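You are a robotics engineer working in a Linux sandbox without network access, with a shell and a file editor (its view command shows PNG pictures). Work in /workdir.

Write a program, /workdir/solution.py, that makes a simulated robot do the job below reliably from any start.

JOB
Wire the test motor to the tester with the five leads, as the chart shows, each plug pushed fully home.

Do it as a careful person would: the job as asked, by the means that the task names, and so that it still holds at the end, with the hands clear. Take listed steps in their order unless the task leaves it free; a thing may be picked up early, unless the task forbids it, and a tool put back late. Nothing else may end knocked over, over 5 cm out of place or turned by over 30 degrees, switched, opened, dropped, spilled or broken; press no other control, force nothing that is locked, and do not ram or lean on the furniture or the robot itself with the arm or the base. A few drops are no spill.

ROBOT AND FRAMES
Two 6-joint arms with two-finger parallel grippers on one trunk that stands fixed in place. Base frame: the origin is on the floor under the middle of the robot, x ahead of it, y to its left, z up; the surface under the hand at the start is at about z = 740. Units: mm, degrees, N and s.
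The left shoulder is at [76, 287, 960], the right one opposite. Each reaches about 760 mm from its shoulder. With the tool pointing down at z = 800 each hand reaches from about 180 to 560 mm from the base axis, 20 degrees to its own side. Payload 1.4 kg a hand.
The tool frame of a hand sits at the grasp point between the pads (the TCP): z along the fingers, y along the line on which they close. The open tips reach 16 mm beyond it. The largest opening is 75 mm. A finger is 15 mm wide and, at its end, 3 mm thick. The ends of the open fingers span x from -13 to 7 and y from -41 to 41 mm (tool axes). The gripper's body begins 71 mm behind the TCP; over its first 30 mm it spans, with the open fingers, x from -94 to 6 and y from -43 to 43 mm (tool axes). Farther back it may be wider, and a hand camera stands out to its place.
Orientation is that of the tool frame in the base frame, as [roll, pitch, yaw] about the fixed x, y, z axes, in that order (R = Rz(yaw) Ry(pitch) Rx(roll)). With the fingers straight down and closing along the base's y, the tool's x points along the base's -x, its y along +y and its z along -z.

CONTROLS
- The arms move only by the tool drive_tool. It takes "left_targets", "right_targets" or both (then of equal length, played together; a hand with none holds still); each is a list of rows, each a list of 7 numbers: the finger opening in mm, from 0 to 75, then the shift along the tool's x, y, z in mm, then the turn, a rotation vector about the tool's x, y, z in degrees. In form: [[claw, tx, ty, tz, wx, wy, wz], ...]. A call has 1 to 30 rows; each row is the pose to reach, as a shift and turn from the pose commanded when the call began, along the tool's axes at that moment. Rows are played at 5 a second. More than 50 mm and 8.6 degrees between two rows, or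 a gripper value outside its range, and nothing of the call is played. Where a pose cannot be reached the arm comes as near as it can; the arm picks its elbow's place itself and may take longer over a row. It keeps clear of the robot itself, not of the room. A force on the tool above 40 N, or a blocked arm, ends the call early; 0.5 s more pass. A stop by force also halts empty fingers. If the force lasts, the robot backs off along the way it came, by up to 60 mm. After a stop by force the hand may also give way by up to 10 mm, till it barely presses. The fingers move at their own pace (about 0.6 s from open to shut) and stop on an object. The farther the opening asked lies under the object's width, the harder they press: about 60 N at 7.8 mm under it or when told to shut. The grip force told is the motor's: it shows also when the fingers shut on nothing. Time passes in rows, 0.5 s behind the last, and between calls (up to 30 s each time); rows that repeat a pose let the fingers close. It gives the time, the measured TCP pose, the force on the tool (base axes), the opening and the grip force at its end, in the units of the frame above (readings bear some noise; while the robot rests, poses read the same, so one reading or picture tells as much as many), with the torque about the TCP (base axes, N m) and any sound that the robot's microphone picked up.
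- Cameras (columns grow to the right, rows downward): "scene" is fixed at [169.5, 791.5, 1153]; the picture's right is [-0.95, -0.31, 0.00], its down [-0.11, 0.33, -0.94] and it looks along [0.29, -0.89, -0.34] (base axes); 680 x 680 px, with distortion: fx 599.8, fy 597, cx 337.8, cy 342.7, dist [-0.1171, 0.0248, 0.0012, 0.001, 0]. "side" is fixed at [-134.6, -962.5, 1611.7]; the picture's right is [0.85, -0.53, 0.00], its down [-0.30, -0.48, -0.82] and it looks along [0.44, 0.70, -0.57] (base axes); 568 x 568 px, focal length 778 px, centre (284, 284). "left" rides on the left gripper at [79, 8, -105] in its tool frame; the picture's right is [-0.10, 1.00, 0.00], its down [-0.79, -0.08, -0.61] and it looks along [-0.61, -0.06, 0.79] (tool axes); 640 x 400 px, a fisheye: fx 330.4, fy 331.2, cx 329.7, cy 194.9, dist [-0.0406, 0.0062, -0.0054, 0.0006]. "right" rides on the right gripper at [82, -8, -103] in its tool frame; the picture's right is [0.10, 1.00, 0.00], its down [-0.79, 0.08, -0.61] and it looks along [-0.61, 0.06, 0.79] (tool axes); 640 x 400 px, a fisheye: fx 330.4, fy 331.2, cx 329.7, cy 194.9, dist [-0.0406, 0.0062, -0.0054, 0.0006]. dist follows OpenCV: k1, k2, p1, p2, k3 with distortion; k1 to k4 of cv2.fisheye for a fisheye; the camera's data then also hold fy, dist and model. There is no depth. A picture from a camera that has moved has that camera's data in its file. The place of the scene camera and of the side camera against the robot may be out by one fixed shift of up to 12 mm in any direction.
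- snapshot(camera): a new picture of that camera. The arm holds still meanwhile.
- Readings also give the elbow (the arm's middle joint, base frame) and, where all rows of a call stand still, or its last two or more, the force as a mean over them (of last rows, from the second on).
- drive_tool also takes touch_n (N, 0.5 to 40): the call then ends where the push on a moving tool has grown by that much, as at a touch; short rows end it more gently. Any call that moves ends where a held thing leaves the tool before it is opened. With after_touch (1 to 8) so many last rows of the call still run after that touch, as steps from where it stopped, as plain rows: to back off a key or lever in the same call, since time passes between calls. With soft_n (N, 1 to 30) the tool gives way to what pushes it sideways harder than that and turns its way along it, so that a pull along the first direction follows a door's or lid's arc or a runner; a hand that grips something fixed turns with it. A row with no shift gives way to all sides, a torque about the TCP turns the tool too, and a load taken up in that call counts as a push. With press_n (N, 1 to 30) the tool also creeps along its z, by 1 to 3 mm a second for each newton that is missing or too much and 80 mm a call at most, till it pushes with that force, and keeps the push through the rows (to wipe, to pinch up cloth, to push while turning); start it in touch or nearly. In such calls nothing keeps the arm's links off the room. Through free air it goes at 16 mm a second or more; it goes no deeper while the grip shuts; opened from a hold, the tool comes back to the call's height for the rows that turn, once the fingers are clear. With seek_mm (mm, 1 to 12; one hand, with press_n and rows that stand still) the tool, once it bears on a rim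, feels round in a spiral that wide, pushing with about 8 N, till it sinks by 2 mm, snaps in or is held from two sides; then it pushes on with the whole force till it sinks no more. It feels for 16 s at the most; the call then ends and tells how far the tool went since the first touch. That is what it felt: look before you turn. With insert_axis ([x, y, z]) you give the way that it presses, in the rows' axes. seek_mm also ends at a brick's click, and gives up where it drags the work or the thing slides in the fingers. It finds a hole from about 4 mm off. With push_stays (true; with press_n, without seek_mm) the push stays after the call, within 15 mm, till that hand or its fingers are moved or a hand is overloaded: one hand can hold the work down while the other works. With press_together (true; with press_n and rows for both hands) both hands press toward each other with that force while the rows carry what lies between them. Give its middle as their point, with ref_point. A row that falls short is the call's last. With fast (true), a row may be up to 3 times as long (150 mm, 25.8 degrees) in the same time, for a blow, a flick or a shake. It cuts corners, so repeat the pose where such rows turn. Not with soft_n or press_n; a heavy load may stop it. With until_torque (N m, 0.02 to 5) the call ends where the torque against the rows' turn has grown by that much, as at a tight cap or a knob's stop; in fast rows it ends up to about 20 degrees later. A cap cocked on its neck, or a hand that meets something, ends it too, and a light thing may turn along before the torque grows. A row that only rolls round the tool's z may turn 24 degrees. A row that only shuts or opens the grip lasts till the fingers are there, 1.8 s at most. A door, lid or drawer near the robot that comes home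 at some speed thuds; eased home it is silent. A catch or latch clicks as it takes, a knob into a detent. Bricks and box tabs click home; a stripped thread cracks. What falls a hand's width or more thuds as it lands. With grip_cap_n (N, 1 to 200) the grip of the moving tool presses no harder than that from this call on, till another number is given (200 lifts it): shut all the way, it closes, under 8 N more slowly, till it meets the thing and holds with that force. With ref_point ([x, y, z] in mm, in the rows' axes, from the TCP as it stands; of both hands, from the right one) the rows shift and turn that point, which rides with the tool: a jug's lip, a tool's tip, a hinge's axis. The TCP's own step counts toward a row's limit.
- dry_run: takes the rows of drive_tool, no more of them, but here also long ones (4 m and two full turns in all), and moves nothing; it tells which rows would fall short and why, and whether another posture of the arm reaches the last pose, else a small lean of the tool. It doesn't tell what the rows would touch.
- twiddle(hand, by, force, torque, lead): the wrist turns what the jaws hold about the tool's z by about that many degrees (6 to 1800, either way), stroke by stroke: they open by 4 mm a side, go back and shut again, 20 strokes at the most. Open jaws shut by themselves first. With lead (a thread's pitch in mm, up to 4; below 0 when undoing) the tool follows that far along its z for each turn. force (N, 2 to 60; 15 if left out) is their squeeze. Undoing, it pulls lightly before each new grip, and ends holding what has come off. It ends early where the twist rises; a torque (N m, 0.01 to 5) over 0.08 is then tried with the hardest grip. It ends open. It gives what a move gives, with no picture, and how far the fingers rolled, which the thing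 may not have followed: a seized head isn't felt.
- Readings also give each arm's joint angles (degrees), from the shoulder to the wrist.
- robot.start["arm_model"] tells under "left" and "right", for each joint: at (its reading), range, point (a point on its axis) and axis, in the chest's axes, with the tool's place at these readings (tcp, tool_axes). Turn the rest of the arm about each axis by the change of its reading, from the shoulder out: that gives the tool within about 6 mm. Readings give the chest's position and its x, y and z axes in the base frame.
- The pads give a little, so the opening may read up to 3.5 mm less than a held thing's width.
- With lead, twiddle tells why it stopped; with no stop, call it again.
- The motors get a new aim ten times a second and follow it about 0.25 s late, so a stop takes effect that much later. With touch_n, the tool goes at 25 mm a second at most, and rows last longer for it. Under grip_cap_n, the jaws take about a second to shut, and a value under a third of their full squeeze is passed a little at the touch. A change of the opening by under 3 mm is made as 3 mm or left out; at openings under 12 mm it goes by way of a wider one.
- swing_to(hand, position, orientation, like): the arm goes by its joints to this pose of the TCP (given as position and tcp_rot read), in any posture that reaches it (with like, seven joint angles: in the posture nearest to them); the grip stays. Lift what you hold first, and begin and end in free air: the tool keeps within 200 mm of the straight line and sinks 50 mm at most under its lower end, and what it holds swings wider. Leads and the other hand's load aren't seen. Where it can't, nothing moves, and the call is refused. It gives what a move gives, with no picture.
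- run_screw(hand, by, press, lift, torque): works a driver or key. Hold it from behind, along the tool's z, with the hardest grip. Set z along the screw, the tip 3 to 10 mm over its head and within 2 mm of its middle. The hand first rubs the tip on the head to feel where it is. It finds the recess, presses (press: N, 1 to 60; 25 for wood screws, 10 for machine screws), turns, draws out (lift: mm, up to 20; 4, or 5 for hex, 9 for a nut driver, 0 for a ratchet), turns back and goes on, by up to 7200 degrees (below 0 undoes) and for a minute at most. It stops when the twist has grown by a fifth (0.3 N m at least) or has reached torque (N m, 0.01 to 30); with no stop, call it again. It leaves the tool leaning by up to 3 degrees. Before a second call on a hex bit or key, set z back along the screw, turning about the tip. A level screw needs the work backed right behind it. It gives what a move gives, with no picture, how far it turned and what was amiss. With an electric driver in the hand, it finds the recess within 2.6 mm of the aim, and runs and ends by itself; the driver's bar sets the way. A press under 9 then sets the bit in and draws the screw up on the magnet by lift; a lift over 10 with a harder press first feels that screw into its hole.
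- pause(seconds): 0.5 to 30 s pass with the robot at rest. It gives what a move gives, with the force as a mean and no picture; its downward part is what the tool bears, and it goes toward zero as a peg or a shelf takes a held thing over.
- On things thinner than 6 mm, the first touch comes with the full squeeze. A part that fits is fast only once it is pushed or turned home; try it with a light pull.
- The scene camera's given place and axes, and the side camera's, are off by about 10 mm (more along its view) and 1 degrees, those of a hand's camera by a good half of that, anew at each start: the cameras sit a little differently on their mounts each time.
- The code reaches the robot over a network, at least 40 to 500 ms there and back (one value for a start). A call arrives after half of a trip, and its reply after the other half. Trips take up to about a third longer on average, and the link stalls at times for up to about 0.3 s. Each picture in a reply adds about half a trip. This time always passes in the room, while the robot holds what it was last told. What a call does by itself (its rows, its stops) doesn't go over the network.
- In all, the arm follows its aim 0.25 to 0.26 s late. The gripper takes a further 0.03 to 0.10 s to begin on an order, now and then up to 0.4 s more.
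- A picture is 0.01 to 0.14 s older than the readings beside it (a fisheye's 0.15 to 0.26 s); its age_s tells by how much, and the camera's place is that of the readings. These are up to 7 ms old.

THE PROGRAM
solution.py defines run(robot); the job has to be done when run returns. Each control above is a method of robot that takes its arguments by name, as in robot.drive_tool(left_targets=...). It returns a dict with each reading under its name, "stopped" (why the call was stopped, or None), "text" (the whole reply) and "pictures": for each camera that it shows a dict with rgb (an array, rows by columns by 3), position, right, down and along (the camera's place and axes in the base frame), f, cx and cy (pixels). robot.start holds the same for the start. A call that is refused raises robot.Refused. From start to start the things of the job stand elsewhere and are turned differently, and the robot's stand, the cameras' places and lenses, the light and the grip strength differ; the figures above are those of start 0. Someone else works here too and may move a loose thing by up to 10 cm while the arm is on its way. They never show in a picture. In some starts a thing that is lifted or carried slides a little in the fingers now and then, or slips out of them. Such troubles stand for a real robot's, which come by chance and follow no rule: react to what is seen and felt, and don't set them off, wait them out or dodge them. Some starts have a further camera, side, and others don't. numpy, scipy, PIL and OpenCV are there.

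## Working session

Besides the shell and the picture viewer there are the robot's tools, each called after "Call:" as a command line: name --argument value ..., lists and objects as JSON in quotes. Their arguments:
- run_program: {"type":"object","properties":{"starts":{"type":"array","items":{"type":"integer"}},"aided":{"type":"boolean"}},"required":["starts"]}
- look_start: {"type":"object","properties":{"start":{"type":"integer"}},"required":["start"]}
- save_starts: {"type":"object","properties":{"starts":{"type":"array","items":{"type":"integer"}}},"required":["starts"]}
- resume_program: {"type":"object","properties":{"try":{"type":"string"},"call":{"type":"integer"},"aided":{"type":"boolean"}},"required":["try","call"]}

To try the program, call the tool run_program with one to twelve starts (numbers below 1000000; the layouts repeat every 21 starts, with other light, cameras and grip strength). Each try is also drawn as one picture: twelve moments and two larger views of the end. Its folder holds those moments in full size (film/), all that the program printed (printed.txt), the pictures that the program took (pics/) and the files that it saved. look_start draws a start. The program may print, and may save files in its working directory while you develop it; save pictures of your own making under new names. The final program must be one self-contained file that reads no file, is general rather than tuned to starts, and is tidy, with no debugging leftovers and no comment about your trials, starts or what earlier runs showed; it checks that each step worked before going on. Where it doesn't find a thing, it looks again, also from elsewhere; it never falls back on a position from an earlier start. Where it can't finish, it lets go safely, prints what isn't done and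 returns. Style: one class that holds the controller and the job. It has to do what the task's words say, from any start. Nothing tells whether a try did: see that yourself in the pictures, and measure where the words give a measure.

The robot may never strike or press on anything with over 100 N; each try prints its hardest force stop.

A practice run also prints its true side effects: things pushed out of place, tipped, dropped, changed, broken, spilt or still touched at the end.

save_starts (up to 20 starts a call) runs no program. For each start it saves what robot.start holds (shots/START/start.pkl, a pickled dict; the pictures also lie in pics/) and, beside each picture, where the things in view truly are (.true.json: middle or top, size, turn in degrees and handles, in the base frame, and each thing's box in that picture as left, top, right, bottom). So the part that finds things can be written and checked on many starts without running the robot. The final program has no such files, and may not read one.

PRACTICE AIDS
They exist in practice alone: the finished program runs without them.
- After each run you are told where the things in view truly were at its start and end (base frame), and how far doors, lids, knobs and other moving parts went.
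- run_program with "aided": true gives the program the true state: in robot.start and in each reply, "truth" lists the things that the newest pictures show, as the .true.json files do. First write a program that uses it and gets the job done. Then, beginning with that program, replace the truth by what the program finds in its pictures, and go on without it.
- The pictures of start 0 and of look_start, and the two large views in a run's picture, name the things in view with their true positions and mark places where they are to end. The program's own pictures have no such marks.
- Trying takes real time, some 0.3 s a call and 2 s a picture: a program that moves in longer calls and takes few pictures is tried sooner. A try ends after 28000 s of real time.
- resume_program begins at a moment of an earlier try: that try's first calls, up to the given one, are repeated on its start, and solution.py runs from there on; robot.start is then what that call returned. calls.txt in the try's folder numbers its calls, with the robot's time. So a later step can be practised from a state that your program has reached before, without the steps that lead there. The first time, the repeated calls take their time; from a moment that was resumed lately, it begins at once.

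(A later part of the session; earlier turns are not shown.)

```bash
cd /workdir; ls; ls dev; wc -l dev/*.py solution.py
```

```text
cks
dev
pics
runs
shots
solution.py
start0
view
an1.py
an2.py
an3.py
an4.py
an5.py
an6.py
an7.py
ba0.pkl
ba0.py
ba13.pkl
ba2.pkl
base.py
build.sh
core.py
dbg.py
e_push.py
exp.py
fing.py
full.py
layouts.pkl
lib.py
mont.py
off.py
p_chart.py
p_job.py
p_plan.py
panels.pkl
plot.py
rerun.py
show.py
t10.py
t11.py
t12.py
t13.py
t2.py
t3.py
t4.py
t5.py
t6.py
t7.py
t8.py
t9.py
t_plan.py
zoom.py
    17 dev/an1.py
    32 dev/an2.py
    26 dev/an3.py
    23 dev/an4.py
    27 dev/an5.py
    21 dev/an6.py
    12 dev/an7.py
    37 dev/ba0.py
    57 dev/base.py
   647 dev/core.py
    53 dev/dbg.py
    24 dev/e_push.py
    10 dev/exp.py
    23 dev/fing.py
  1373 dev/full.py
    48 dev/lib.py
    11 dev/mont.py
    52 dev/off.py
    57 dev/p_chart.py
   455 dev/p_job.py
   161 dev/p_plan.py
    17 dev/plot.py
    42 dev/rerun.py
    18 dev/show.py
     7 dev/t10.py
    15 dev/t11.py
    31 dev/t12.py
    11 dev/t13.py
    13 dev/t2.py
    17 dev/t3.py
     8 dev/t4.py
    11 dev/t5.py
     8 dev/t6.py
    12 dev/t7.py
    14 dev/t8.py
    14 dev/t9.py
    17 dev/t_plan.py
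    16 dev/zoom.py
  1383 solution.py
  4820 total
```

```bash
cd /workdir/dev; cat core.py
```

```text
"""Wire the test motor to the tester with five banana leads, guided by the hand cameras."""
import itertools
from collections import Counter
from types import SimpleNamespace

import cv2
import numpy as np
from scipy.optimize import least_squares, linear_sum_assignment
from scipy.spatial.transform import Rotation


class Unfinished(Exception):
    """The job cannot go on."""


class Wiring:
    HANDS = ("left", "right")
    PANELS = ("tester", "motor")
    JOINTS = [0, 1, 3, 4, 5, 6]
    STIFFNESS = np.radians([80, 80, 80, 10, 10, 10]) * 1000  # N mm per degree
    FRICTION = np.array([0.3, 0.8, 0.6, 0.5, 0.55, 0.5])  # degrees that each joint trails its command
    UP = np.array([0.0, 0.0, 1.0])
    TABLE = 740.0
    SOCKET_Z = TABLE + 45.0
    STAND_EDGE = 178.0
    PITCH, RING, HOLE, LABEL_RISE = 45.0, 7.0, 2.1, 22.0
    LABEL_WIDTH = {"tester": 22, "motor": 11}
    RADIUS, HALF, PIN = 6.5, 15.0, 16.0
    LYING_Z = TABLE + RADIUS
    FINGERTIP = np.array([6.5, 0.0, 16.0])
    TILT, HOVER = 38.0, 30.0
    # The bulk behind each row of sockets, as boxes from the middle socket.
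    BOXES = {"tester": [((0, -125, -45), (200, 125, 75))],
             "motor": [((0, -115, -45), (200, 115, 40)), ((35, -90, -45), (200, 110, 95))]}
    GRIP_GAP = 10.0, 13.0
    # Viewpoints over the bench: offset from a panel, tilt of the hand, finger gap.
    OVERVIEWS = [((-190, 140, 175), 0, 0), ((-110, 90, 165), 5, 0), ((-200, 60, 125), -14, 75), ((-150, 270, 165), 0, 75),
                 ((-120, -20, 150), 12, 75), ((-230, 200, 150), 0, 0)]
    # Where the pin feels for the hole, sideways and upwards from where it is seen.
    PROBES = [(0, 0), (0, -2), (0, 2), (2, 0), (-2, 0), (0, -4), (0, 4)]
    BENCH_RGB = np.array([112.0, 132.5, 105.0])
    # Per colour: hue range, least saturation, and the RGB mix that brings out its outline.
    COLOURS = {"brown": (13, 31, 0.38, (1, -1, 0)), "red": (-12, 11, 0.48, (1, -1, 0)),
               "yellow": (35, 70, 0.40, (0.5, 0.5, -1)), "green": (104, 138, 0.34, (-0.5, 1, -0.5)),
               "blue": (200, 240, 0.38, (-0.5, -0.5, 1))}

    def __init__(self, robot):
        self.robot = robot
        self.state = robot.start
        self.model = robot.start["arm_model"]
        self.aim = {h: self.reading(h) for h in self.HANDS}
        self.opening = {h: 75.0 for h in self.HANDS}
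        self.offsets = {h: np.zeros(6) for h in self.HANDS}
        self.mount, self.gain, self.panels, self.labels, self.filled = {}, {}, {}, {}, {}
        self.sightings, self.stand_edge, self.snapped = [], self.STAND_EDGE, False
        self.chart, self.clutter, self.phantoms, self.failures = {}, {}, [], Counter()
        for h in self.HANDS:
            picture = robot.start["pictures"][h]
            R, p = self.reading(h)
            axes = Rotation.from_matrix(np.array([picture[k] for k in ("right", "down", "along")]).T)
            self.mount[h] = R.T @ axes.as_matrix(), R.T @ (picture["position"] - p)
            self.gain[h] = np.ones(3)

    # ------------------------------------------------------------------ geometry

    @staticmethod
    def turn(degrees):
        return cv2.Rodrigues(np.radians(np.asarray(degrees, float)))[0]

    @staticmethod
    def turned(R):
        return Rotation.from_matrix(R).as_rotvec(degrees=True)

    @staticmethod
    def unit(v):
        return v / np.linalg.norm(v, axis=-1, keepdims=True)

    def frame(self, yaw, pitch=0.0, roll=0.0):
        """Axes whose x points along a heading, raised by pitch."""
        return self.turn([0, 0, yaw]) @ self.turn([0, -pitch, 0]) @ self.turn([roll, 0, 0])

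    def tool(self, yaw, tilt, roll=0.0):
        """Fingers down, then leant towards the heading by tilt and rolled about the heading."""
        return self.frame(yaw, 0, roll) @ self.turn([0, -tilt, 0]) @ np.diag([-1.0, 1.0, -1.0])

    def shifted(self, pose, twist):
        return self.turn(twist[3:]) @ pose[0], pose[1] + twist[:3]

    def twist(self, start, end):
        return np.r_[end[1] - start[1], self.turned(end[0] @ start[0].T)]

    @staticmethod
    def compose(outer, inner):
        return outer[0] @ inner[0], outer[1] + outer[0] @ inner[1]

    @staticmethod
    def inverse(pose):
        return pose[0].T, -pose[0].T @ pose[1]

    @staticmethod
    def heading(pose):
        return np.degrees(np.arctan2(pose[0][1, 0], pose[0][0, 0]))

    # ------------------------------------------------------------------ arm model

    def joints(self, hand):
        return np.array(self.state[hand + "_joint angles"])[self.JOINTS]

    def chain(self, hand, q):
        """Tool pose and Jacobian (per degree) at the joint angles q."""
        model = self.model[hand]
        R, t, points, axes = np.eye(3), np.array(self.state["chest position"]), [], []
        for angle, j in zip(q, self.JOINTS):
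            point, axis = np.array(model["point"][j]), self.unit(np.array(model["axis"][j]))
            points.append(R @ point + t)
            axes.append(R @ axis)
            step = self.turn(axis * (angle - model["at"][j]))
            R, t = R @ step, t + R @ (point - step @ point)
        tcp = R @ model["tcp"] + t
        jacobian = np.c_[np.radians(np.cross(axes, tcp - points)), axes].T
        return (R @ np.array(model["tool_axes"]).T, tcp), jacobian

    def solve(self, hand, pose):
        """Joint angles for a pose, and the degrees left to the nearest joint limit."""
        low, high = np.array(self.model[hand]["range"])[self.JOINTS].T
        side = 1 if hand == "left" else -1
        bearing = np.degrees(np.arctan2(300 - side * pose[1][1], pose[1][0] - 60))
        q = np.array([bearing, 35.0, 105.0, 35.0, 90.0, 0.0])
        weight = np.array([1, 1, 1, 3, 3, 3.0])
        for _ in range(30):
            reached, jacobian = self.chain(hand, q)
            error, jacobian = self.twist(reached, pose) * weight, jacobian * weight[:, None]
            if np.linalg.norm(error) < 0.3:
                return q, min(np.min(q - low), np.min(high - q), q[2] - 18)
            step = np.linalg.solve(jacobian.T @ jacobian + 0.02 * np.eye(6), jacobian.T @ error)
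            q += step * min(1, 30 / np.abs(step).max())
        return q, -90.0

    def reading(self, hand):
        R = Rotation.from_euler("xyz", self.state[hand + "_tcp_rot"], degrees=True).as_matrix()
        return R, np.array(self.state[hand + "_position"], float)

    def pose(self, hand):
        """Where the tool is, with the joints' calibrated offsets added to the reading."""
        return self.shifted(self.reading(hand), self.chain(hand, self.joints(hand))[1] @ self.offsets[hand])

    # ------------------------------------------------------------------ pictures

    def look(self, hand):
        return self.view(hand, self.robot.snapshot(camera=hand)["pictures"][hand])

    def view(self, hand, picture):
        rgb = cv2.GaussianBlur(picture["rgb"].astype(np.float32), (0, 0), 0.7) * self.gain[hand]
        view = SimpleNamespace(hand=hand, rgb=rgb.astype(np.float32), tool=self.pose(hand),
                               reading=self.reading(hand), jacobian=self.chain(hand, self.joints(hand))[1],
                               gap=self.state[hand + "_finger_gap"], dist=picture["dist"],
                               focal=np.array([picture["f"], picture["fy"]]),
                               centre=np.array([picture["cx"], picture["cy"]]))
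        view.grey = np.log(view.rgb.mean(axis=2) + 12)
        return view

    def camera(self, view):
        (R, p), (Rc, pc) = view.tool, self.mount[view.hand]
        return R @ Rc, p + R @ pc

    @staticmethod
    def bend(view, angle):
        return 1 + sum(k * angle ** (2 * n + 2) for n, k in enumerate(view.dist))

    def project(self, view, points):
        R, p = self.camera(view)
        local = (points - p) @ R
        off = np.hypot(local[..., :1], local[..., 1:2]) + 1e-9
        angle = np.minimum(np.arctan2(off, local[..., 2:]), 1.5)
        return view.centre + view.focal * local[..., :2] / off * angle * self.bend(view, angle)

    def rays(self, view, pixels):
        flat = (pixels - view.centre) / view.focal
        off = angle = np.linalg.norm(flat, axis=-1, keepdims=True) + 1e-9
        for _ in range(6):
            angle = off / self.bend(view, angle)
        return np.concatenate([flat / off * np.sin(angle), np.cos(angle)], axis=-1) @ self.camera(view)[0].T

    def on_level(self, view, pixels, z):
        origin, rays = self.camera(view)[1], self.rays(view, pixels)
        return origin + rays * (z - origin[2]) / np.minimum(rays[..., 2:], -0.02)

    @staticmethod
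    def sample(image, pixels, outside=0.0):
        grid = pixels.reshape(-1, pixels.shape[-2], 2).astype(np.float32)
        values = cv2.remap(image, grid, None, cv2.INTER_LINEAR, borderValue=[outside] * 4)
        return values.reshape(pixels.shape[:-1] + image.shape[2:])

    def balance(self, view):
        """Set the camera's colour gains so that the bench top shows its known colour."""
        hue, saturation, value = cv2.split(cv2.cvtColor(view.rgb, cv2.COLOR_RGB2HSV))
        bench = (hue > 70) & (hue < 170) & (saturation > 0.12) & (value > 60) & (value < 220)
        seen = np.median(view.rgb[bench], axis=0)
        change = self.BENCH_RGB / seen * seen.sum() / self.BENCH_RGB.sum()
        self.gain[view.hand] = self.gain[view.hand] * change
        view.rgb = (view.rgb * change).astype(np.float32)

    def mask(self, rgb, colour):
        low, high, least, _ = self.COLOURS[colour]
        hue, saturation, value = cv2.split(cv2.cvtColor(rgb, cv2.COLOR_RGB2HSV))
        found = ((hue - low) % 360 < high - low) & (saturation > least) & (value * saturation > 17)
        return found.astype(np.float32)

    def edges(self, image, pixels, normals, reach):
        """Along each normal: where the image falls (or its colour changes) most steeply, and by how much per pixel."""
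        steps = np.arange(-reach - 1.5, reach + 1.6, 0.5)
        profile = self.sample(image, pixels[:, None] + normals[:, None] * steps[:, None], np.nan)
        fall = np.nan_to_num(profile[:, :-2] - profile[:, 2:])
        fall = fall if image.ndim == 2 else np.linalg.norm(fall, axis=2)
        steps = steps[1:-1]
        liking = np.exp(-0.5 * (steps / (reach + 0.5)) ** 2)
        peak = 2 + np.argmax((fall * liking)[:, 2:-2], axis=1)
        window = peak[:, None] + np.arange(-2, 3)
        near = np.take_along_axis(fall, window, axis=1)
        weight = np.maximum(near - 0.6 * near[:, 2:3], 0) + 1e-9
        return (weight * steps[window]).sum(axis=1) / weight.sum(axis=1), near[:, 2]

    def fit(self, view, outline, sigma, reaches):
        """Adjust a model until its outline lies on the picture's edges.

        outline(x) gives a function from parameters to 3D points, and per point: a point just
        outside the outline, a step along it, the image to search and the least fall that counts.
        Returns the parameters and which points found their edge."""
        x = np.zeros(len(sigma))
        for reach in reaches:
            place, beyond, along, image, least = outline(x)
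            points = place(x)
            pixels = self.project(view, points)
            normals = self.unit(self.project(view, points + along) - pixels)[:, ::-1] * [1, -1]
            normals *= np.sign(np.sum((self.project(view, beyond) - pixels) * normals, axis=1))[:, None]
            shift, fall = self.edges(image, pixels, normals, reach)
            seen = fall > (least(pixels + normals * shift[:, None], normals) if callable(least) else least)
            slopes = np.array([np.sum((self.project(view, place(x + 0.01 * s * e)) - pixels) * normals, axis=1)
                               for s, e in zip(sigma, np.eye(len(x)))]).T * 100
            step = np.zeros(len(x))
            for _ in range(6):
                miss = shift - slopes @ step
                weight = seen / (1 + (miss / (0.3 * reach)) ** 2)
                step = np.linalg.solve((slopes.T * weight) @ slopes + np.eye(len(x)),
                                       (slopes.T * weight) @ shift - x / sigma)
            x = x + step * sigma
        return x, seen & (np.abs(miss) < 1.0)

    # ------------------------------------------------------------------ fingers

    def calibrate_mount(self, view):
        """Correct the camera's place on the hand from the outline of the open fingers."""
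        R, p = view.tool
        lines = [((6.5, 3, 14), (6.5, 8, -13), (0, 1, 0)), ((6.5, 8, -13), (6.5, 17, -35), (0, 1, 0)),
                 ((-6.3, 0, 14), (-35, 0, -19), (0, -1, 0)), ((6.5, 0.5, 16), (6.5, 2.5, 16), (0, 0, 1))]
        points, beyond, along = [], [], []
        for side in (1, -1):
            for (a, b, out), count in zip(lines, (14, 10, 18, 5)):
                line = np.linspace(a, b, count) + [0, view.gap / 2, 0]
                points.append(line * [1, side, 1])
                beyond.append((line + out) * [1, side, 1])
                along.append(np.tile(np.subtract(b, a) * [1, side, 1] * 0.02, (count, 1)))
        points, beyond, along = (np.vstack(v) @ R.T for v in (points, beyond, along))
        Rc = self.camera(view)[0]
        span = np.arange(-16, 16.1, 1.0)
        shifts = np.stack(np.meshgrid(span, span, span[::4]), axis=-1).reshape(-1, 1, 3) @ Rc.T
        outward = beyond - points
        contrast = [self.sample(view.grey, self.project(view, p + shifts + points + outward * s)) for s in (1, -1)]
        start = p + shifts[np.argmax(np.clip(contrast[0] - contrast[1], -0.2, 0.5).sum(axis=1)), 0]
        x, found = self.fit(view, lambda x: (lambda y: start + y + points, start + x + beyond, along, -view.grey, 0.05),
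                            np.full(3, 5.0), (4, 3, 2, 2))
        if found.mean() > 0.55:
            self.mount[view.hand] = self.mount[view.hand][0], self.mount[view.hand][1] - R.T @ (start + x - p)
        return found.mean()

    # ------------------------------------------------------------------ plugs

    def silhouette(self, eye):
        """Edges of a plug's body as seen from eye, in the plug's axes: points, points beyond them, steps along them."""
        facing = np.arctan2(eye[2], eye[1])
        limb = np.arccos(self.RADIUS / max(np.hypot(eye[1], eye[2]), self.RADIUS + 0.1))
        rows = []
        for angle in (facing - limb, facing + limb):
            radial = np.array([0, np.cos(angle), np.sin(angle)])
            rows += [([s, 0, 0] + self.RADIUS * radial, radial, [0.3, 0, 0]) for s in np.linspace(-14, 14, 12)]
        for sign in (-1, 1):
            end_seen = sign * eye[0] > self.HALF
            for angle in np.radians(np.arange(5, 360, 10)):
                radial = np.array([0, np.cos(facing + angle), np.sin(facing + angle)])
                near_side = np.cos(angle) > np.cos(limb)
                if near_side != end_seen or (end_seen and abs(self.unit(eye)[0]) > 0.8):
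                    rows.append(([sign * self.HALF, 0, 0] + (self.RADIUS - 0.2) * radial, radial + [sign * (not near_side or not end_seen), 0, 0],
< truncated lines 293-394 >
...spots, thick = spots[keep], thick[keep]
        return sorted((plug for plug in plugs if plug[0] > 0.45), key=lambda plug: -plug[0])

    # ------------------------------------------------------------------ motion

    def rows(self, hand, path):
        R0, p0 = self.aim[hand]
        return {hand + "_targets": [[float(self.opening[hand]), *(R0.T @ (p - p0)).tolist(), *self.turned(R0.T @ R).tolist()]
                                    for R, p in path]}

    def drive(self, hand, path, **options):
        """Play a list of commanded poses; tells whether the arm got through them."""
        for first in range(0, len(path), 30):
            part = path[first:first + 30]
            self.state = self.robot.drive_tool(**self.rows(hand, part), **options)
            self.aim[hand] = part[-1]
            self.snapped |= "snap" in str(self.state.get("heard"))
            if self.state["stopped"] or "out of reach" in self.state["text"]:
                self.note("STOP", hand, self.state["stopped"], [v for k, v in self.state.items() if "out of reach" in k])
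                self.aim[hand] = self.reading(hand)
                return False
        return True

    def line(self, start, end, step=45.0):
        twist = self.twist(start, end)
        count = int(max(np.linalg.norm(twist[:3]) / step, np.linalg.norm(twist[3:]) / 8.0)) + 1
        return [self.shifted(start, twist * k / count) for k in range(1, count + 1)]

    def moved(self, hand, turns):
        """The pose that the hand would read with its joints turned from where they are."""
        q = self.joints(hand)
        return self.shifted(self.reading(hand), self.twist(self.chain(hand, q)[0], self.chain(hand, q + turns)[0]))

    def turns(self, hand, pose):
        """The joint turns that lead from the hand's reading to a nearby pose."""
        turns = np.zeros(6)
        for _ in range(4):
            jacobian = self.chain(hand, self.joints(hand) + turns)[1]
            step = np.linalg.solve(jacobian.T @ jacobian + 1e-4 * np.eye(6), jacobian.T @ self.twist(self.moved(hand, turns), pose))
            turns += step * min(1, 15 / (np.abs(step).max() + 1e-9))
        return turns

    def turns_to(self, hand, pose):
        """The joint turns that take the tool to a nearby true pose."""
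        return self.turns(hand, self.shifted(pose, -self.twist(self.reading(hand), self.pose(hand))))

    def glide(self, hand, end, step, **options):
        """Command a straight line and let the arm come to rest."""
        return self.drive(hand, self.line(self.aim[hand], end, step) + [end] * 2, **options)

    def ease(self, hand, pose, step=8.0, **options):
        """Go straight to a nearby true pose, commanding as much more as the joints' friction holds back."""
        turns = self.turns_to(hand, pose)
        return self.glide(hand, self.moved(hand, turns + np.clip(turns / 0.3, -1, 1) * self.FRICTION), step, **options)

    def travel(self, hand, goal, held=None):
        """Swing the arm by its joints to a true pose, over whatever stands in the way."""
        start, gap = self.pose(hand), max(self.opening[hand], self.state[hand + "_finger_gap"])
        first, last = self.joints(hand) + self.offsets[hand], self.solve(hand, goal)[0]
        needed, best = min(8, self.clearance([start, goal], gap, held).min() - 2), (-np.inf, None)
        for height, back in itertools.product((0, 55, 80, 120, 160, 200), (0, 35)):
            corners = [first]
            for R, p in (start, goal):
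                rise = self.TABLE + height - (p + R @ self.FINGERTIP)[2]
                q, margin = self.solve(hand, (R, p + [-back * (p[0] > self.front() - 100), 0, max(rise, 0)]))
                corners += [q] if margin > 2 and (rise > 0 or back) else []
            path = self.joint_path(hand, corners + [last], 22 if held else 36)
            poses = [self.chain(hand, q)[0] for q in path]
            tips = [(p + R @ self.FINGERTIP)[2] - self.TABLE for R, p in poses]
            room = min(self.clearance(poses, gap, held).min(), needed + min(tips) + 3 - min(tips[0], tips[-1], 45))
            best = max(best, (room, path), key=lambda option: option[0])
            if room >= needed:
                break
        self.note("travel", hand, len(best[1]), "room %.0f need %.0f" % (best[0], needed), height, back)
        poses = [self.chain(hand, q - self.offsets[hand])[0] for q in best[1]]
        lag, rows = self.twist(poses[0], self.aim[hand]), [self.aim[hand]]
        for share, pose in zip(np.linspace(1, 0, len(poses))[1:], poses[1:]):
            rows += self.line(rows[-1], self.shifted(pose, lag * share))
        return self.drive(hand, rows[1:] + rows[-1:] * 3)

    def joint_path(self, hand, corners, step):
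        path = corners[:1]
        for a, b in zip(corners, corners[1:]):
            twist = np.abs(self.chain(hand, (a + b) / 2)[1] @ (b - a))
            count = int(max(np.linalg.norm(twist[:3]) / step, np.linalg.norm(twist[3:]) / 6)) + 1
            path += list(np.linspace(a, b, count + 1)[1:])
        return path

    def grip(self, hand, opening):
        self.opening[hand] = opening
        self.drive(hand, [self.aim[hand]] * 3)
        return self.state[hand + "_finger_gap"]

    def realign(self, hand):
        """Command the pose that the hand reads: relative moves let the commanded pose stray from the one on record."""
        pose, position, orientation = self.reading(hand), self.state[hand + "_position"], self.state[hand + "_tcp_rot"]
        try:
            self.state = self.robot.swing_to(hand=hand, position=list(position), orientation=list(orientation),
                                             like=list(self.state[hand + "_joint angles"]))
            self.aim[hand] = pose
        except self.robot.Refused:
            self.note("REFUSED realign")

    # ------------------------------------------------------------------ sockets

    def socket(self, panel, index):
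        R, p = self.panels[panel]
        return p + R[:, 1] * self.PITCH * (2 - index)

    def ring_template(self, panel, per_mm):
        half = int(round(10 * per_mm))
        radius = np.hypot(*np.mgrid[-half:half + 1, -half:half + 1]) / per_mm
        levels = (0.2, 1.0, 0.0) if panel == "tester" else (0.0, 0.55, 1.0)
        return np.interp(radius, (self.HOLE - 0.7, self.HOLE + 0.7, self.RING - 0.7, self.RING + 0.7),
                         (levels[0], levels[1], levels[1], levels[2])).astype(np.float32)

    def face(self, pose, width, height, per_mm):
        """Grid of points on an upright face, as someone in front of it sees them."""
        down, right = np.mgrid[-height * per_mm:height * per_mm + 1, -width * per_mm:width * per_mm + 1] / per_mm
        return pose[1] - right[..., None] * pose[0][:, 1] - down[..., None] * pose[0][:, 2]

    def find_panel(self, view, panel):
        """Search a picture for the panel's row of five rings; its rough pose, or None."""
        eye = self.camera(view)[1]
        grid = self.face((np.eye(3), eye + [330, 0, -160]), 420, 130, 1)
        flat = self.sample(view.grey, self.project(view, grid))
        score = np.max([cv2.matchTemplate(cv2.copyMakeBorder(flat, *[len(t) // 2] * 4, cv2.BORDER_REPLICATE), t,
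                                          cv2.TM_CCOEFF_NORMED)
                        for t in (self.ring_template(panel, scale) for scale in (0.75, 0.9, 1.1, 1.35))], axis=0)
        contrast = cv2.dilate(flat, np.ones((17, 17))) - cv2.erode(flat, np.ones((17, 17)))
        peaks = np.argwhere((score == cv2.dilate(score, np.ones((15, 15)))) & (score > 0.5) & (contrast > 0.25))
        peaks = peaks[np.argsort(-score[tuple(peaks.T)])[:60]]
        best = 0.0, None
        for a in peaks:
            for b in peaks:
                rise, length = b - a
                if 110 < length < 290 and abs(rise) < 0.15 * length:
                    gaps = np.linalg.norm((np.linspace(a, b, 5)[:, None] - peaks) * [2, 1], axis=2)
                    total = score[tuple(peaks[gaps.argmin(axis=1)].T)].sum()
                    if gaps.min(axis=1).max() < 0.035 * length and total > best[0]:
                        middle = grid[tuple(peaks[gaps[2].argmin()])]
                        best = total, eye + (middle - eye) * 4 * self.PITCH / np.hypot(rise, length)
        return None if best[0] < 3.2 else (np.eye(3), best[1])

    def past_hand(self, view, plug=None):
        """Where a picture is not hidden by the fingers or a held plug."""
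        R, p = view.tool
        hidden = np.zeros(view.grey.shape, np.uint8)
        tip = [(6.5, 0, 16), (6.5, 3, 16), (-4.5, 0, 16), (-4.5, 3, 16), (6.5, 8, -13), (6.5, 0, -13), (-30, 0, -13)]
        root = [(6.5, 8, -13), (6.5, 0, -13), (-30, 0, -13), (-66, 0, -46), (6.5, 0, -60), (6.5, 28, -60)]
        solids = [p + ((np.array(part) + [0, view.gap / 2, 0]) * [1, side, 1]) @ R.T
                  for part in (tip, root) for side in (1, -1)]
        if plug:
            circle = np.array([[0, np.cos(a), np.sin(a)] for a in np.radians(range(0, 360, 20))])
            for back, front, radius in ((-self.HALF, self.HALF, self.RADIUS), (0, self.HALF + self.PIN, 2)):
                solids.append(plug[1] + np.vstack([circle * radius + [s, 0, 0] for s in (back, front)]) @ plug[0].T)
        for solid in solids:
            cv2.fillConvexPoly(hidden, cv2.convexHull(self.project(view, solid).round().astype(np.int32)), 1)
        return 1 - hidden.astype(np.float32)

    def clear_view(self, view, plug=None):
        """Where a picture can show the panels: no finger, lead or plug in front."""
        plain = np.ptp(view.rgb, axis=2) < 0.4 * view.rgb.max(axis=2) + 14
        return cv2.erode(self.past_hand(view, plug) * plain, np.ones((3, 3)))

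    def mark(self, key):
        """Middle of a socket's ring, (panel, index), or of the label over it, (panel, index, "label")."""
        return self.socket(*key[:2]) + self.UP * self.LABEL_RISE * (len(key) > 2)

    def find_marks(self, view, panel, reach, plug=None):
        """Pixels of a panel's free rings and its labels, searched within reach of where they are expected."""
        clear, scores, grids = self.clear_view(view, plug), {}, {}
        templates = {(panel, index): self.ring_template(panel, 2) for index in range(5) if (panel, index) not in self.filled}
        templates.update({key: label for key, label in self.labels.items() if key[0] == panel})
        for key, template in templates.items():
            rows, columns = np.array(template.shape) // 2
            pixels = self.project(view, self.face((self.panels[panel][0], self.mark(key)),
                                                  reach + columns // 2, reach + rows // 2, 2))
            flat, weight = self.sample(view.grey, pixels), self.sample(clear, pixels)
            flat -= flat.mean()

            def summed(image, kernel):
                return cv2.matchTemplate(image, kernel, cv2.TM_CCORR).astype(float)

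            ones = np.ones_like(template)
            count = summed(weight, ones) + 1e-3
            mean_i, mean_t = summed(weight * flat, ones) / count, summed(weight, template) / count
            var_i = np.maximum(summed(weight * flat ** 2, ones) / count - mean_i ** 2, 0) + 0.05 ** 2
            var_t = np.maximum(summed(weight, template ** 2) / count - mean_t ** 2, 0) + 0.05 ** 2
            match = (summed(weight * flat, template) / count - mean_i * mean_t) / np.sqrt(var_i * var_t)
            enough = template.size * (0.7 if key in self.labels else 0.25)
            scores[key] = (match * np.minimum(count / enough, 1)).astype(np.float32)
            grids[key] = pixels[rows:-rows, columns:-columns].astype(np.float32)
        size = 2 * int(reach / 2 + 2) + 1
        together = sum(np.maximum(cv2.dilate(s, np.ones((size, size))) - 0.4, 0) ** 2 for s in scores.values())
        middle = np.array(np.unravel_index(np.argmax(cv2.GaussianBlur(together, (0, 0), 2)), together.shape))
        near = np.abs(np.moveaxis(np.indices(together.shape), 0, 2) - middle).max(axis=2) <= size // 2 + 1
        near[[0, -1]] = near[:, [0, -1]] = False
        marks = {}
        for key, score in scores.items():
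            r, c = np.unravel_index(np.argmax(np.where(near, score, -1)), score.shape)
            if score[r, c] > 0.68 and score[r, c] >= score[r - 1:r + 2, c - 1:c + 2].max():
                fine = [0.5 * (a - b) / (a + b - 2 * score[r, c] - 1e-9)
                        for a, b in (score[r, [c - 1, c + 1]], score[[r - 1, r + 1], c])]
                marks[key] = self.sample(grids[key], np.array([[[c + fine[0], r + fine[1]]]]))[0, 0]
        return marks

    def sight(self, view, reach):
        """Note the rings that a picture shows, for the calibration."""
        seen = {}
        for panel in self.panels:
            rings = self.find_marks(view, panel, reach)
            seen.update(rings if len(rings) >= 3 else {})
        if seen:
            self.sightings.append((view, seen))

    def calibrate_arms(self):
        """Find the joints' offsets and the panels' places that explain all sightings of the rings."""

        def misses(x):
            self.offsets = dict(zip(self.HANDS, x[:12].reshape(2, 6)))
            for name, (px, py, yaw) in zip(self.PANELS, x[12:18].reshape(2, 3)):
                self.panels[name] = self.frame(yaw), np.array([px, py, self.SOCKET_Z])
            result = [x[:12] / np.tile([0.7, 0.7, 0.7, 2, 2, 2], 2), x[[14, 17]] / 8, x[18:] / 0.2]
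            for (view, seen), play in zip(self.sightings, x[18:].reshape(-1, 6)):
                view.tool = self.shifted(view.reading, view.jacobian @ (self.offsets[view.hand] + play))
                result.append(self.softened(self.mark_misses(view, seen) / 0.4))
            return np.concatenate(result)

        places = [(*self.panels[name][1][:2], self.heading(self.panels[name])) for name in self.PANELS]
        start = np.r_[self.offsets["left"], self.offsets["right"], np.ravel(places), np.zeros(6 * len(self.sightings))]
        misses(least_squares(misses, start, max_nfev=25).x)
        self.stand_edge = self.STAND_EDGE + np.mean([view.tool[1][0] - view.reading[1][0] for view, _ in self.sightings])

    def mark_misses(self, view, seen):
        return (self.project(view, np.array([self.mark(key) for key in seen])) - list(seen.values())).ravel()

    @staticmethod
    def softened(miss):
        return miss / (1 + (miss / 3) ** 2) ** 0.25

    def locate(self, view, panel, reach, plug=None):
        """Correct a view's tool pose by the panel's marks that it shows, and return these."""
        start, sigma = view.tool, np.array([6, 6, 6, 0.7, 0.4, 0.7])
        seen = self.find_marks(view, panel, reach, plug and self.compose(view.tool, plug))

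        def misses(x):
            view.tool = self.shifted(start, x * sigma)
            return np.r_[x, self.softened(self.mark_misses(view, seen) / 0.3)]

        if len(seen) < 2:
            return {}
        misses(least_squares(misses, np.zeros(6)).x)
        return seen
```

```bash
cd /workdir/dev; sed -n 290,397p core.py
```

```text
                near_side = np.cos(angle) > np.cos(limb)
                if near_side != end_seen or (end_seen and abs(self.unit(eye)[0]) > 0.8):
                    rows.append(([sign * self.HALF, 0, 0] + (self.RADIUS - 0.2) * radial, radial + [sign * (not near_side or not end_seen), 0, 0],
                                 [0, -0.3 * radial[2], 0.3 * radial[1]]))
        points, outward, along = (np.array(v, float) for v in zip(*rows))
        return points, points + 0.3 * outward, along

    def tint(self, view, colour):
        """An image that is high where a colour shows, in light and in shade."""
        return np.log(view.rgb + 15) @ np.array(self.COLOURS[colour][3], np.float32)

    def fit_plug(self, view, colour, plug, sigma, reaches=(3, 2, 2)):
        """Refine a plug's pose (x towards the pin, origin amid the body); sigma is for xyz, pitch and yaw.

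        Returns the pose and the share of its edges that were found."""
        image = np.dstack([np.log(view.rgb + 15), 2 * self.tint(view, colour)])

        def posed(x):
            return plug[0] @ self.frame(x[4], x[3]), plug[1] + plug[0] @ x[:3]

        def outline(x):
            R, p = posed(x)
            points, beyond, along = self.silhouette(R.T @ (self.camera(view)[1] - p))
            return lambda y: points @ posed(y)[0].T + posed(y)[1], beyond @ R.T + p, along @ R.T, image, 0.07

        x, found = self.fit(view, outline, np.array(sigma, float), reaches)
        return posed(x), found.mean()

    def search_plug(self, view, colour, plug, along, across, up, pitches=(0,), yaws=(0,)):
        """Among poses shifted and turned from a plug's, the one whose edges show best with its colour inside: (score, pose)."""
        image = np.dstack([np.log(view.rgb + 15), self.tint(view, colour)])
        places = plug[1] + np.array(list(itertools.product(along, across, up))) @ plug[0].T
        options = []
        for pitch, yaw in itertools.product(pitches, yaws):
            R = plug[0] @ self.frame(yaw, pitch)
            points, beyond, step = self.silhouette(R.T @ (self.camera(view)[1] - plug[1]))
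            middle, outer, further = (self.project(view, v @ R.T + plug[1]) for v in (points, beyond, points + step))
            normals = self.unit(further - middle)[:, ::-1] * [1, -1]
            normals *= 1.5 * np.sign(np.sum((outer - middle) * normals, axis=1, keepdims=True))
            pixels = self.project(view, places[:, None] + points @ R.T)
            fall = np.nan_to_num(self.sample(image, pixels - normals, np.nan) - self.sample(image, pixels + normals, np.nan))
            score = (np.minimum(np.linalg.norm(fall[..., :3], axis=2), 0.4) + 2 * np.clip(fall[..., 3], -0.2, 0.2)).mean(axis=1)
            options.append((score.max(), (R, places[score.argmax()])))
        return max(options, key=lambda option: option[0])

    def cable_lead(self, view, colour, plug):
        """How much more of a lead's colour shows behind a plug than before it, in square millimetres."""
        R, p = plug
        eye = self.camera(view)[1]
        right = self.unit(np.cross(p - eye, R[:, 0]))
        down = self.unit(np.cross(p - eye, right))
        disc = np.array([a * right + b * down for a in range(-9, 10) for b in range(-9, 10) if np.hypot(a, b) < 9.5])
        mask = self.mask(view.rgb, colour)
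        body = self.project(view, self.silhouette(R.T @ (eye - p))[0] * [1.08, 1.15, 1.15] @ R.T + p)
        cv2.fillConvexPoly(mask, cv2.convexHull(body.round().astype(np.int32)), 0)
        behind, before = (self.sample(mask, self.project(view, p + s * R[:, 0] + disc)).sum() for s in (-31, 31))
        return behind - before

    def likeness(self, view, mask, R, p):
        """How well plugs at the poses R[i], p[i] match a colour mask; 1 is perfect."""
        eye = self.unit(self.camera(view)[1] - p)
        axis = R[..., 0]
        across = self.unit(np.cross(eye, axis))
        stretch = np.abs(np.sum(eye * axis, axis=-1, keepdims=True))
        stretch = np.minimum(stretch / np.sqrt(1.0001 - stretch ** 2), 5) * self.RADIUS

        def share(spots, push=0):
            points = np.stack([p + axis * (s + push * stretch) + across * w for s, w in spots], axis=-2)
            return self.sample(mask, self.project(view, points)).mean(axis=-1)

        body = share([(s, w) for s in (-13, -7, 0, 7, 13) for w in (-4, 0, 4)])
        flanks = share([(s, w) for s in (-12, -4, 4, 12) for w in (-10, 10)])
        ahead = share([(s, w) for s in (19, 23, 28) for w in (-3, 0, 3)], 1)
        tail = share([(-18, 0), (-21, 0), (-24, 0)], -0.7)
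        shoulders = share([(s, w) for s in (-20, -24) for w in (-6.5, 6.5)], -0.7)
        return 0.75 * body + 0.25 * tail - 0.7 * flanks - 0.5 * ahead - 0.25 * shoulders

    def lying_plugs(self, view, colour):
        """Plugs of a colour that lie on the bench, best first, as (likeness, pose)."""
        mask = self.mask(view.rgb, colour)
        solid = cv2.morphologyEx(mask.astype(np.uint8), cv2.MORPH_CLOSE, np.ones((2, 2), np.uint8))
        depth = cv2.distanceTransform(solid, cv2.DIST_L2, 5)
        on_bench = cv2.blur(np.float32(view.rgb[..., 1] > view.rgb[..., 0] + 3), (41, 41)) > 0.25
        rows, columns = np.nonzero((depth > 2.1) & on_bench & (cv2.blur(mask, (71, 71)) < 0.3))
        if not len(rows):
            return []
        spots = self.on_level(view, np.c_[columns, rows], self.LYING_Z)
        distance = np.linalg.norm(spots - self.camera(view)[1], axis=1)
        thick = depth[rows, columns] * distance / view.focal[0]
        keep = (thick > 3.6) & (thick < 11) & (distance < 520)
        spots, thick = spots[keep], thick[keep]
        headings = np.array([self.frame(yaw) for yaw in range(0, 360, 10)])
        grid = np.array([[a, b, 0] for a in (-12, -8, -4, 0, 4, 8, 12) for b in (-2, 0, 2)], float)
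        plugs = []
        while len(spots) and len(plugs) < 10:
            spot = spots[np.argmax(thick)]
            spot = spots[np.linalg.norm(spots - spot, axis=1) < 22].mean(axis=0)
            R = np.repeat(headings, len(grid), axis=0)
            p = spot + np.einsum("hij,gj->hgi", headings, grid).reshape(-1, 3)
            score = self.likeness(view, mask, R, p)
            best = np.argmax(score)
            plugs.append((score[best], (R[best], p[best])))
            keep = np.linalg.norm(spots - spot, axis=1) > 26
            keep[np.argmax(thick)] = False
            spots, thick = spots[keep], thick[keep]
        return sorted((plug for plug in plugs if plug[0] > 0.45), key=lambda plug: -plug[0])

    # ------------------------------------------------------------------ motion
```

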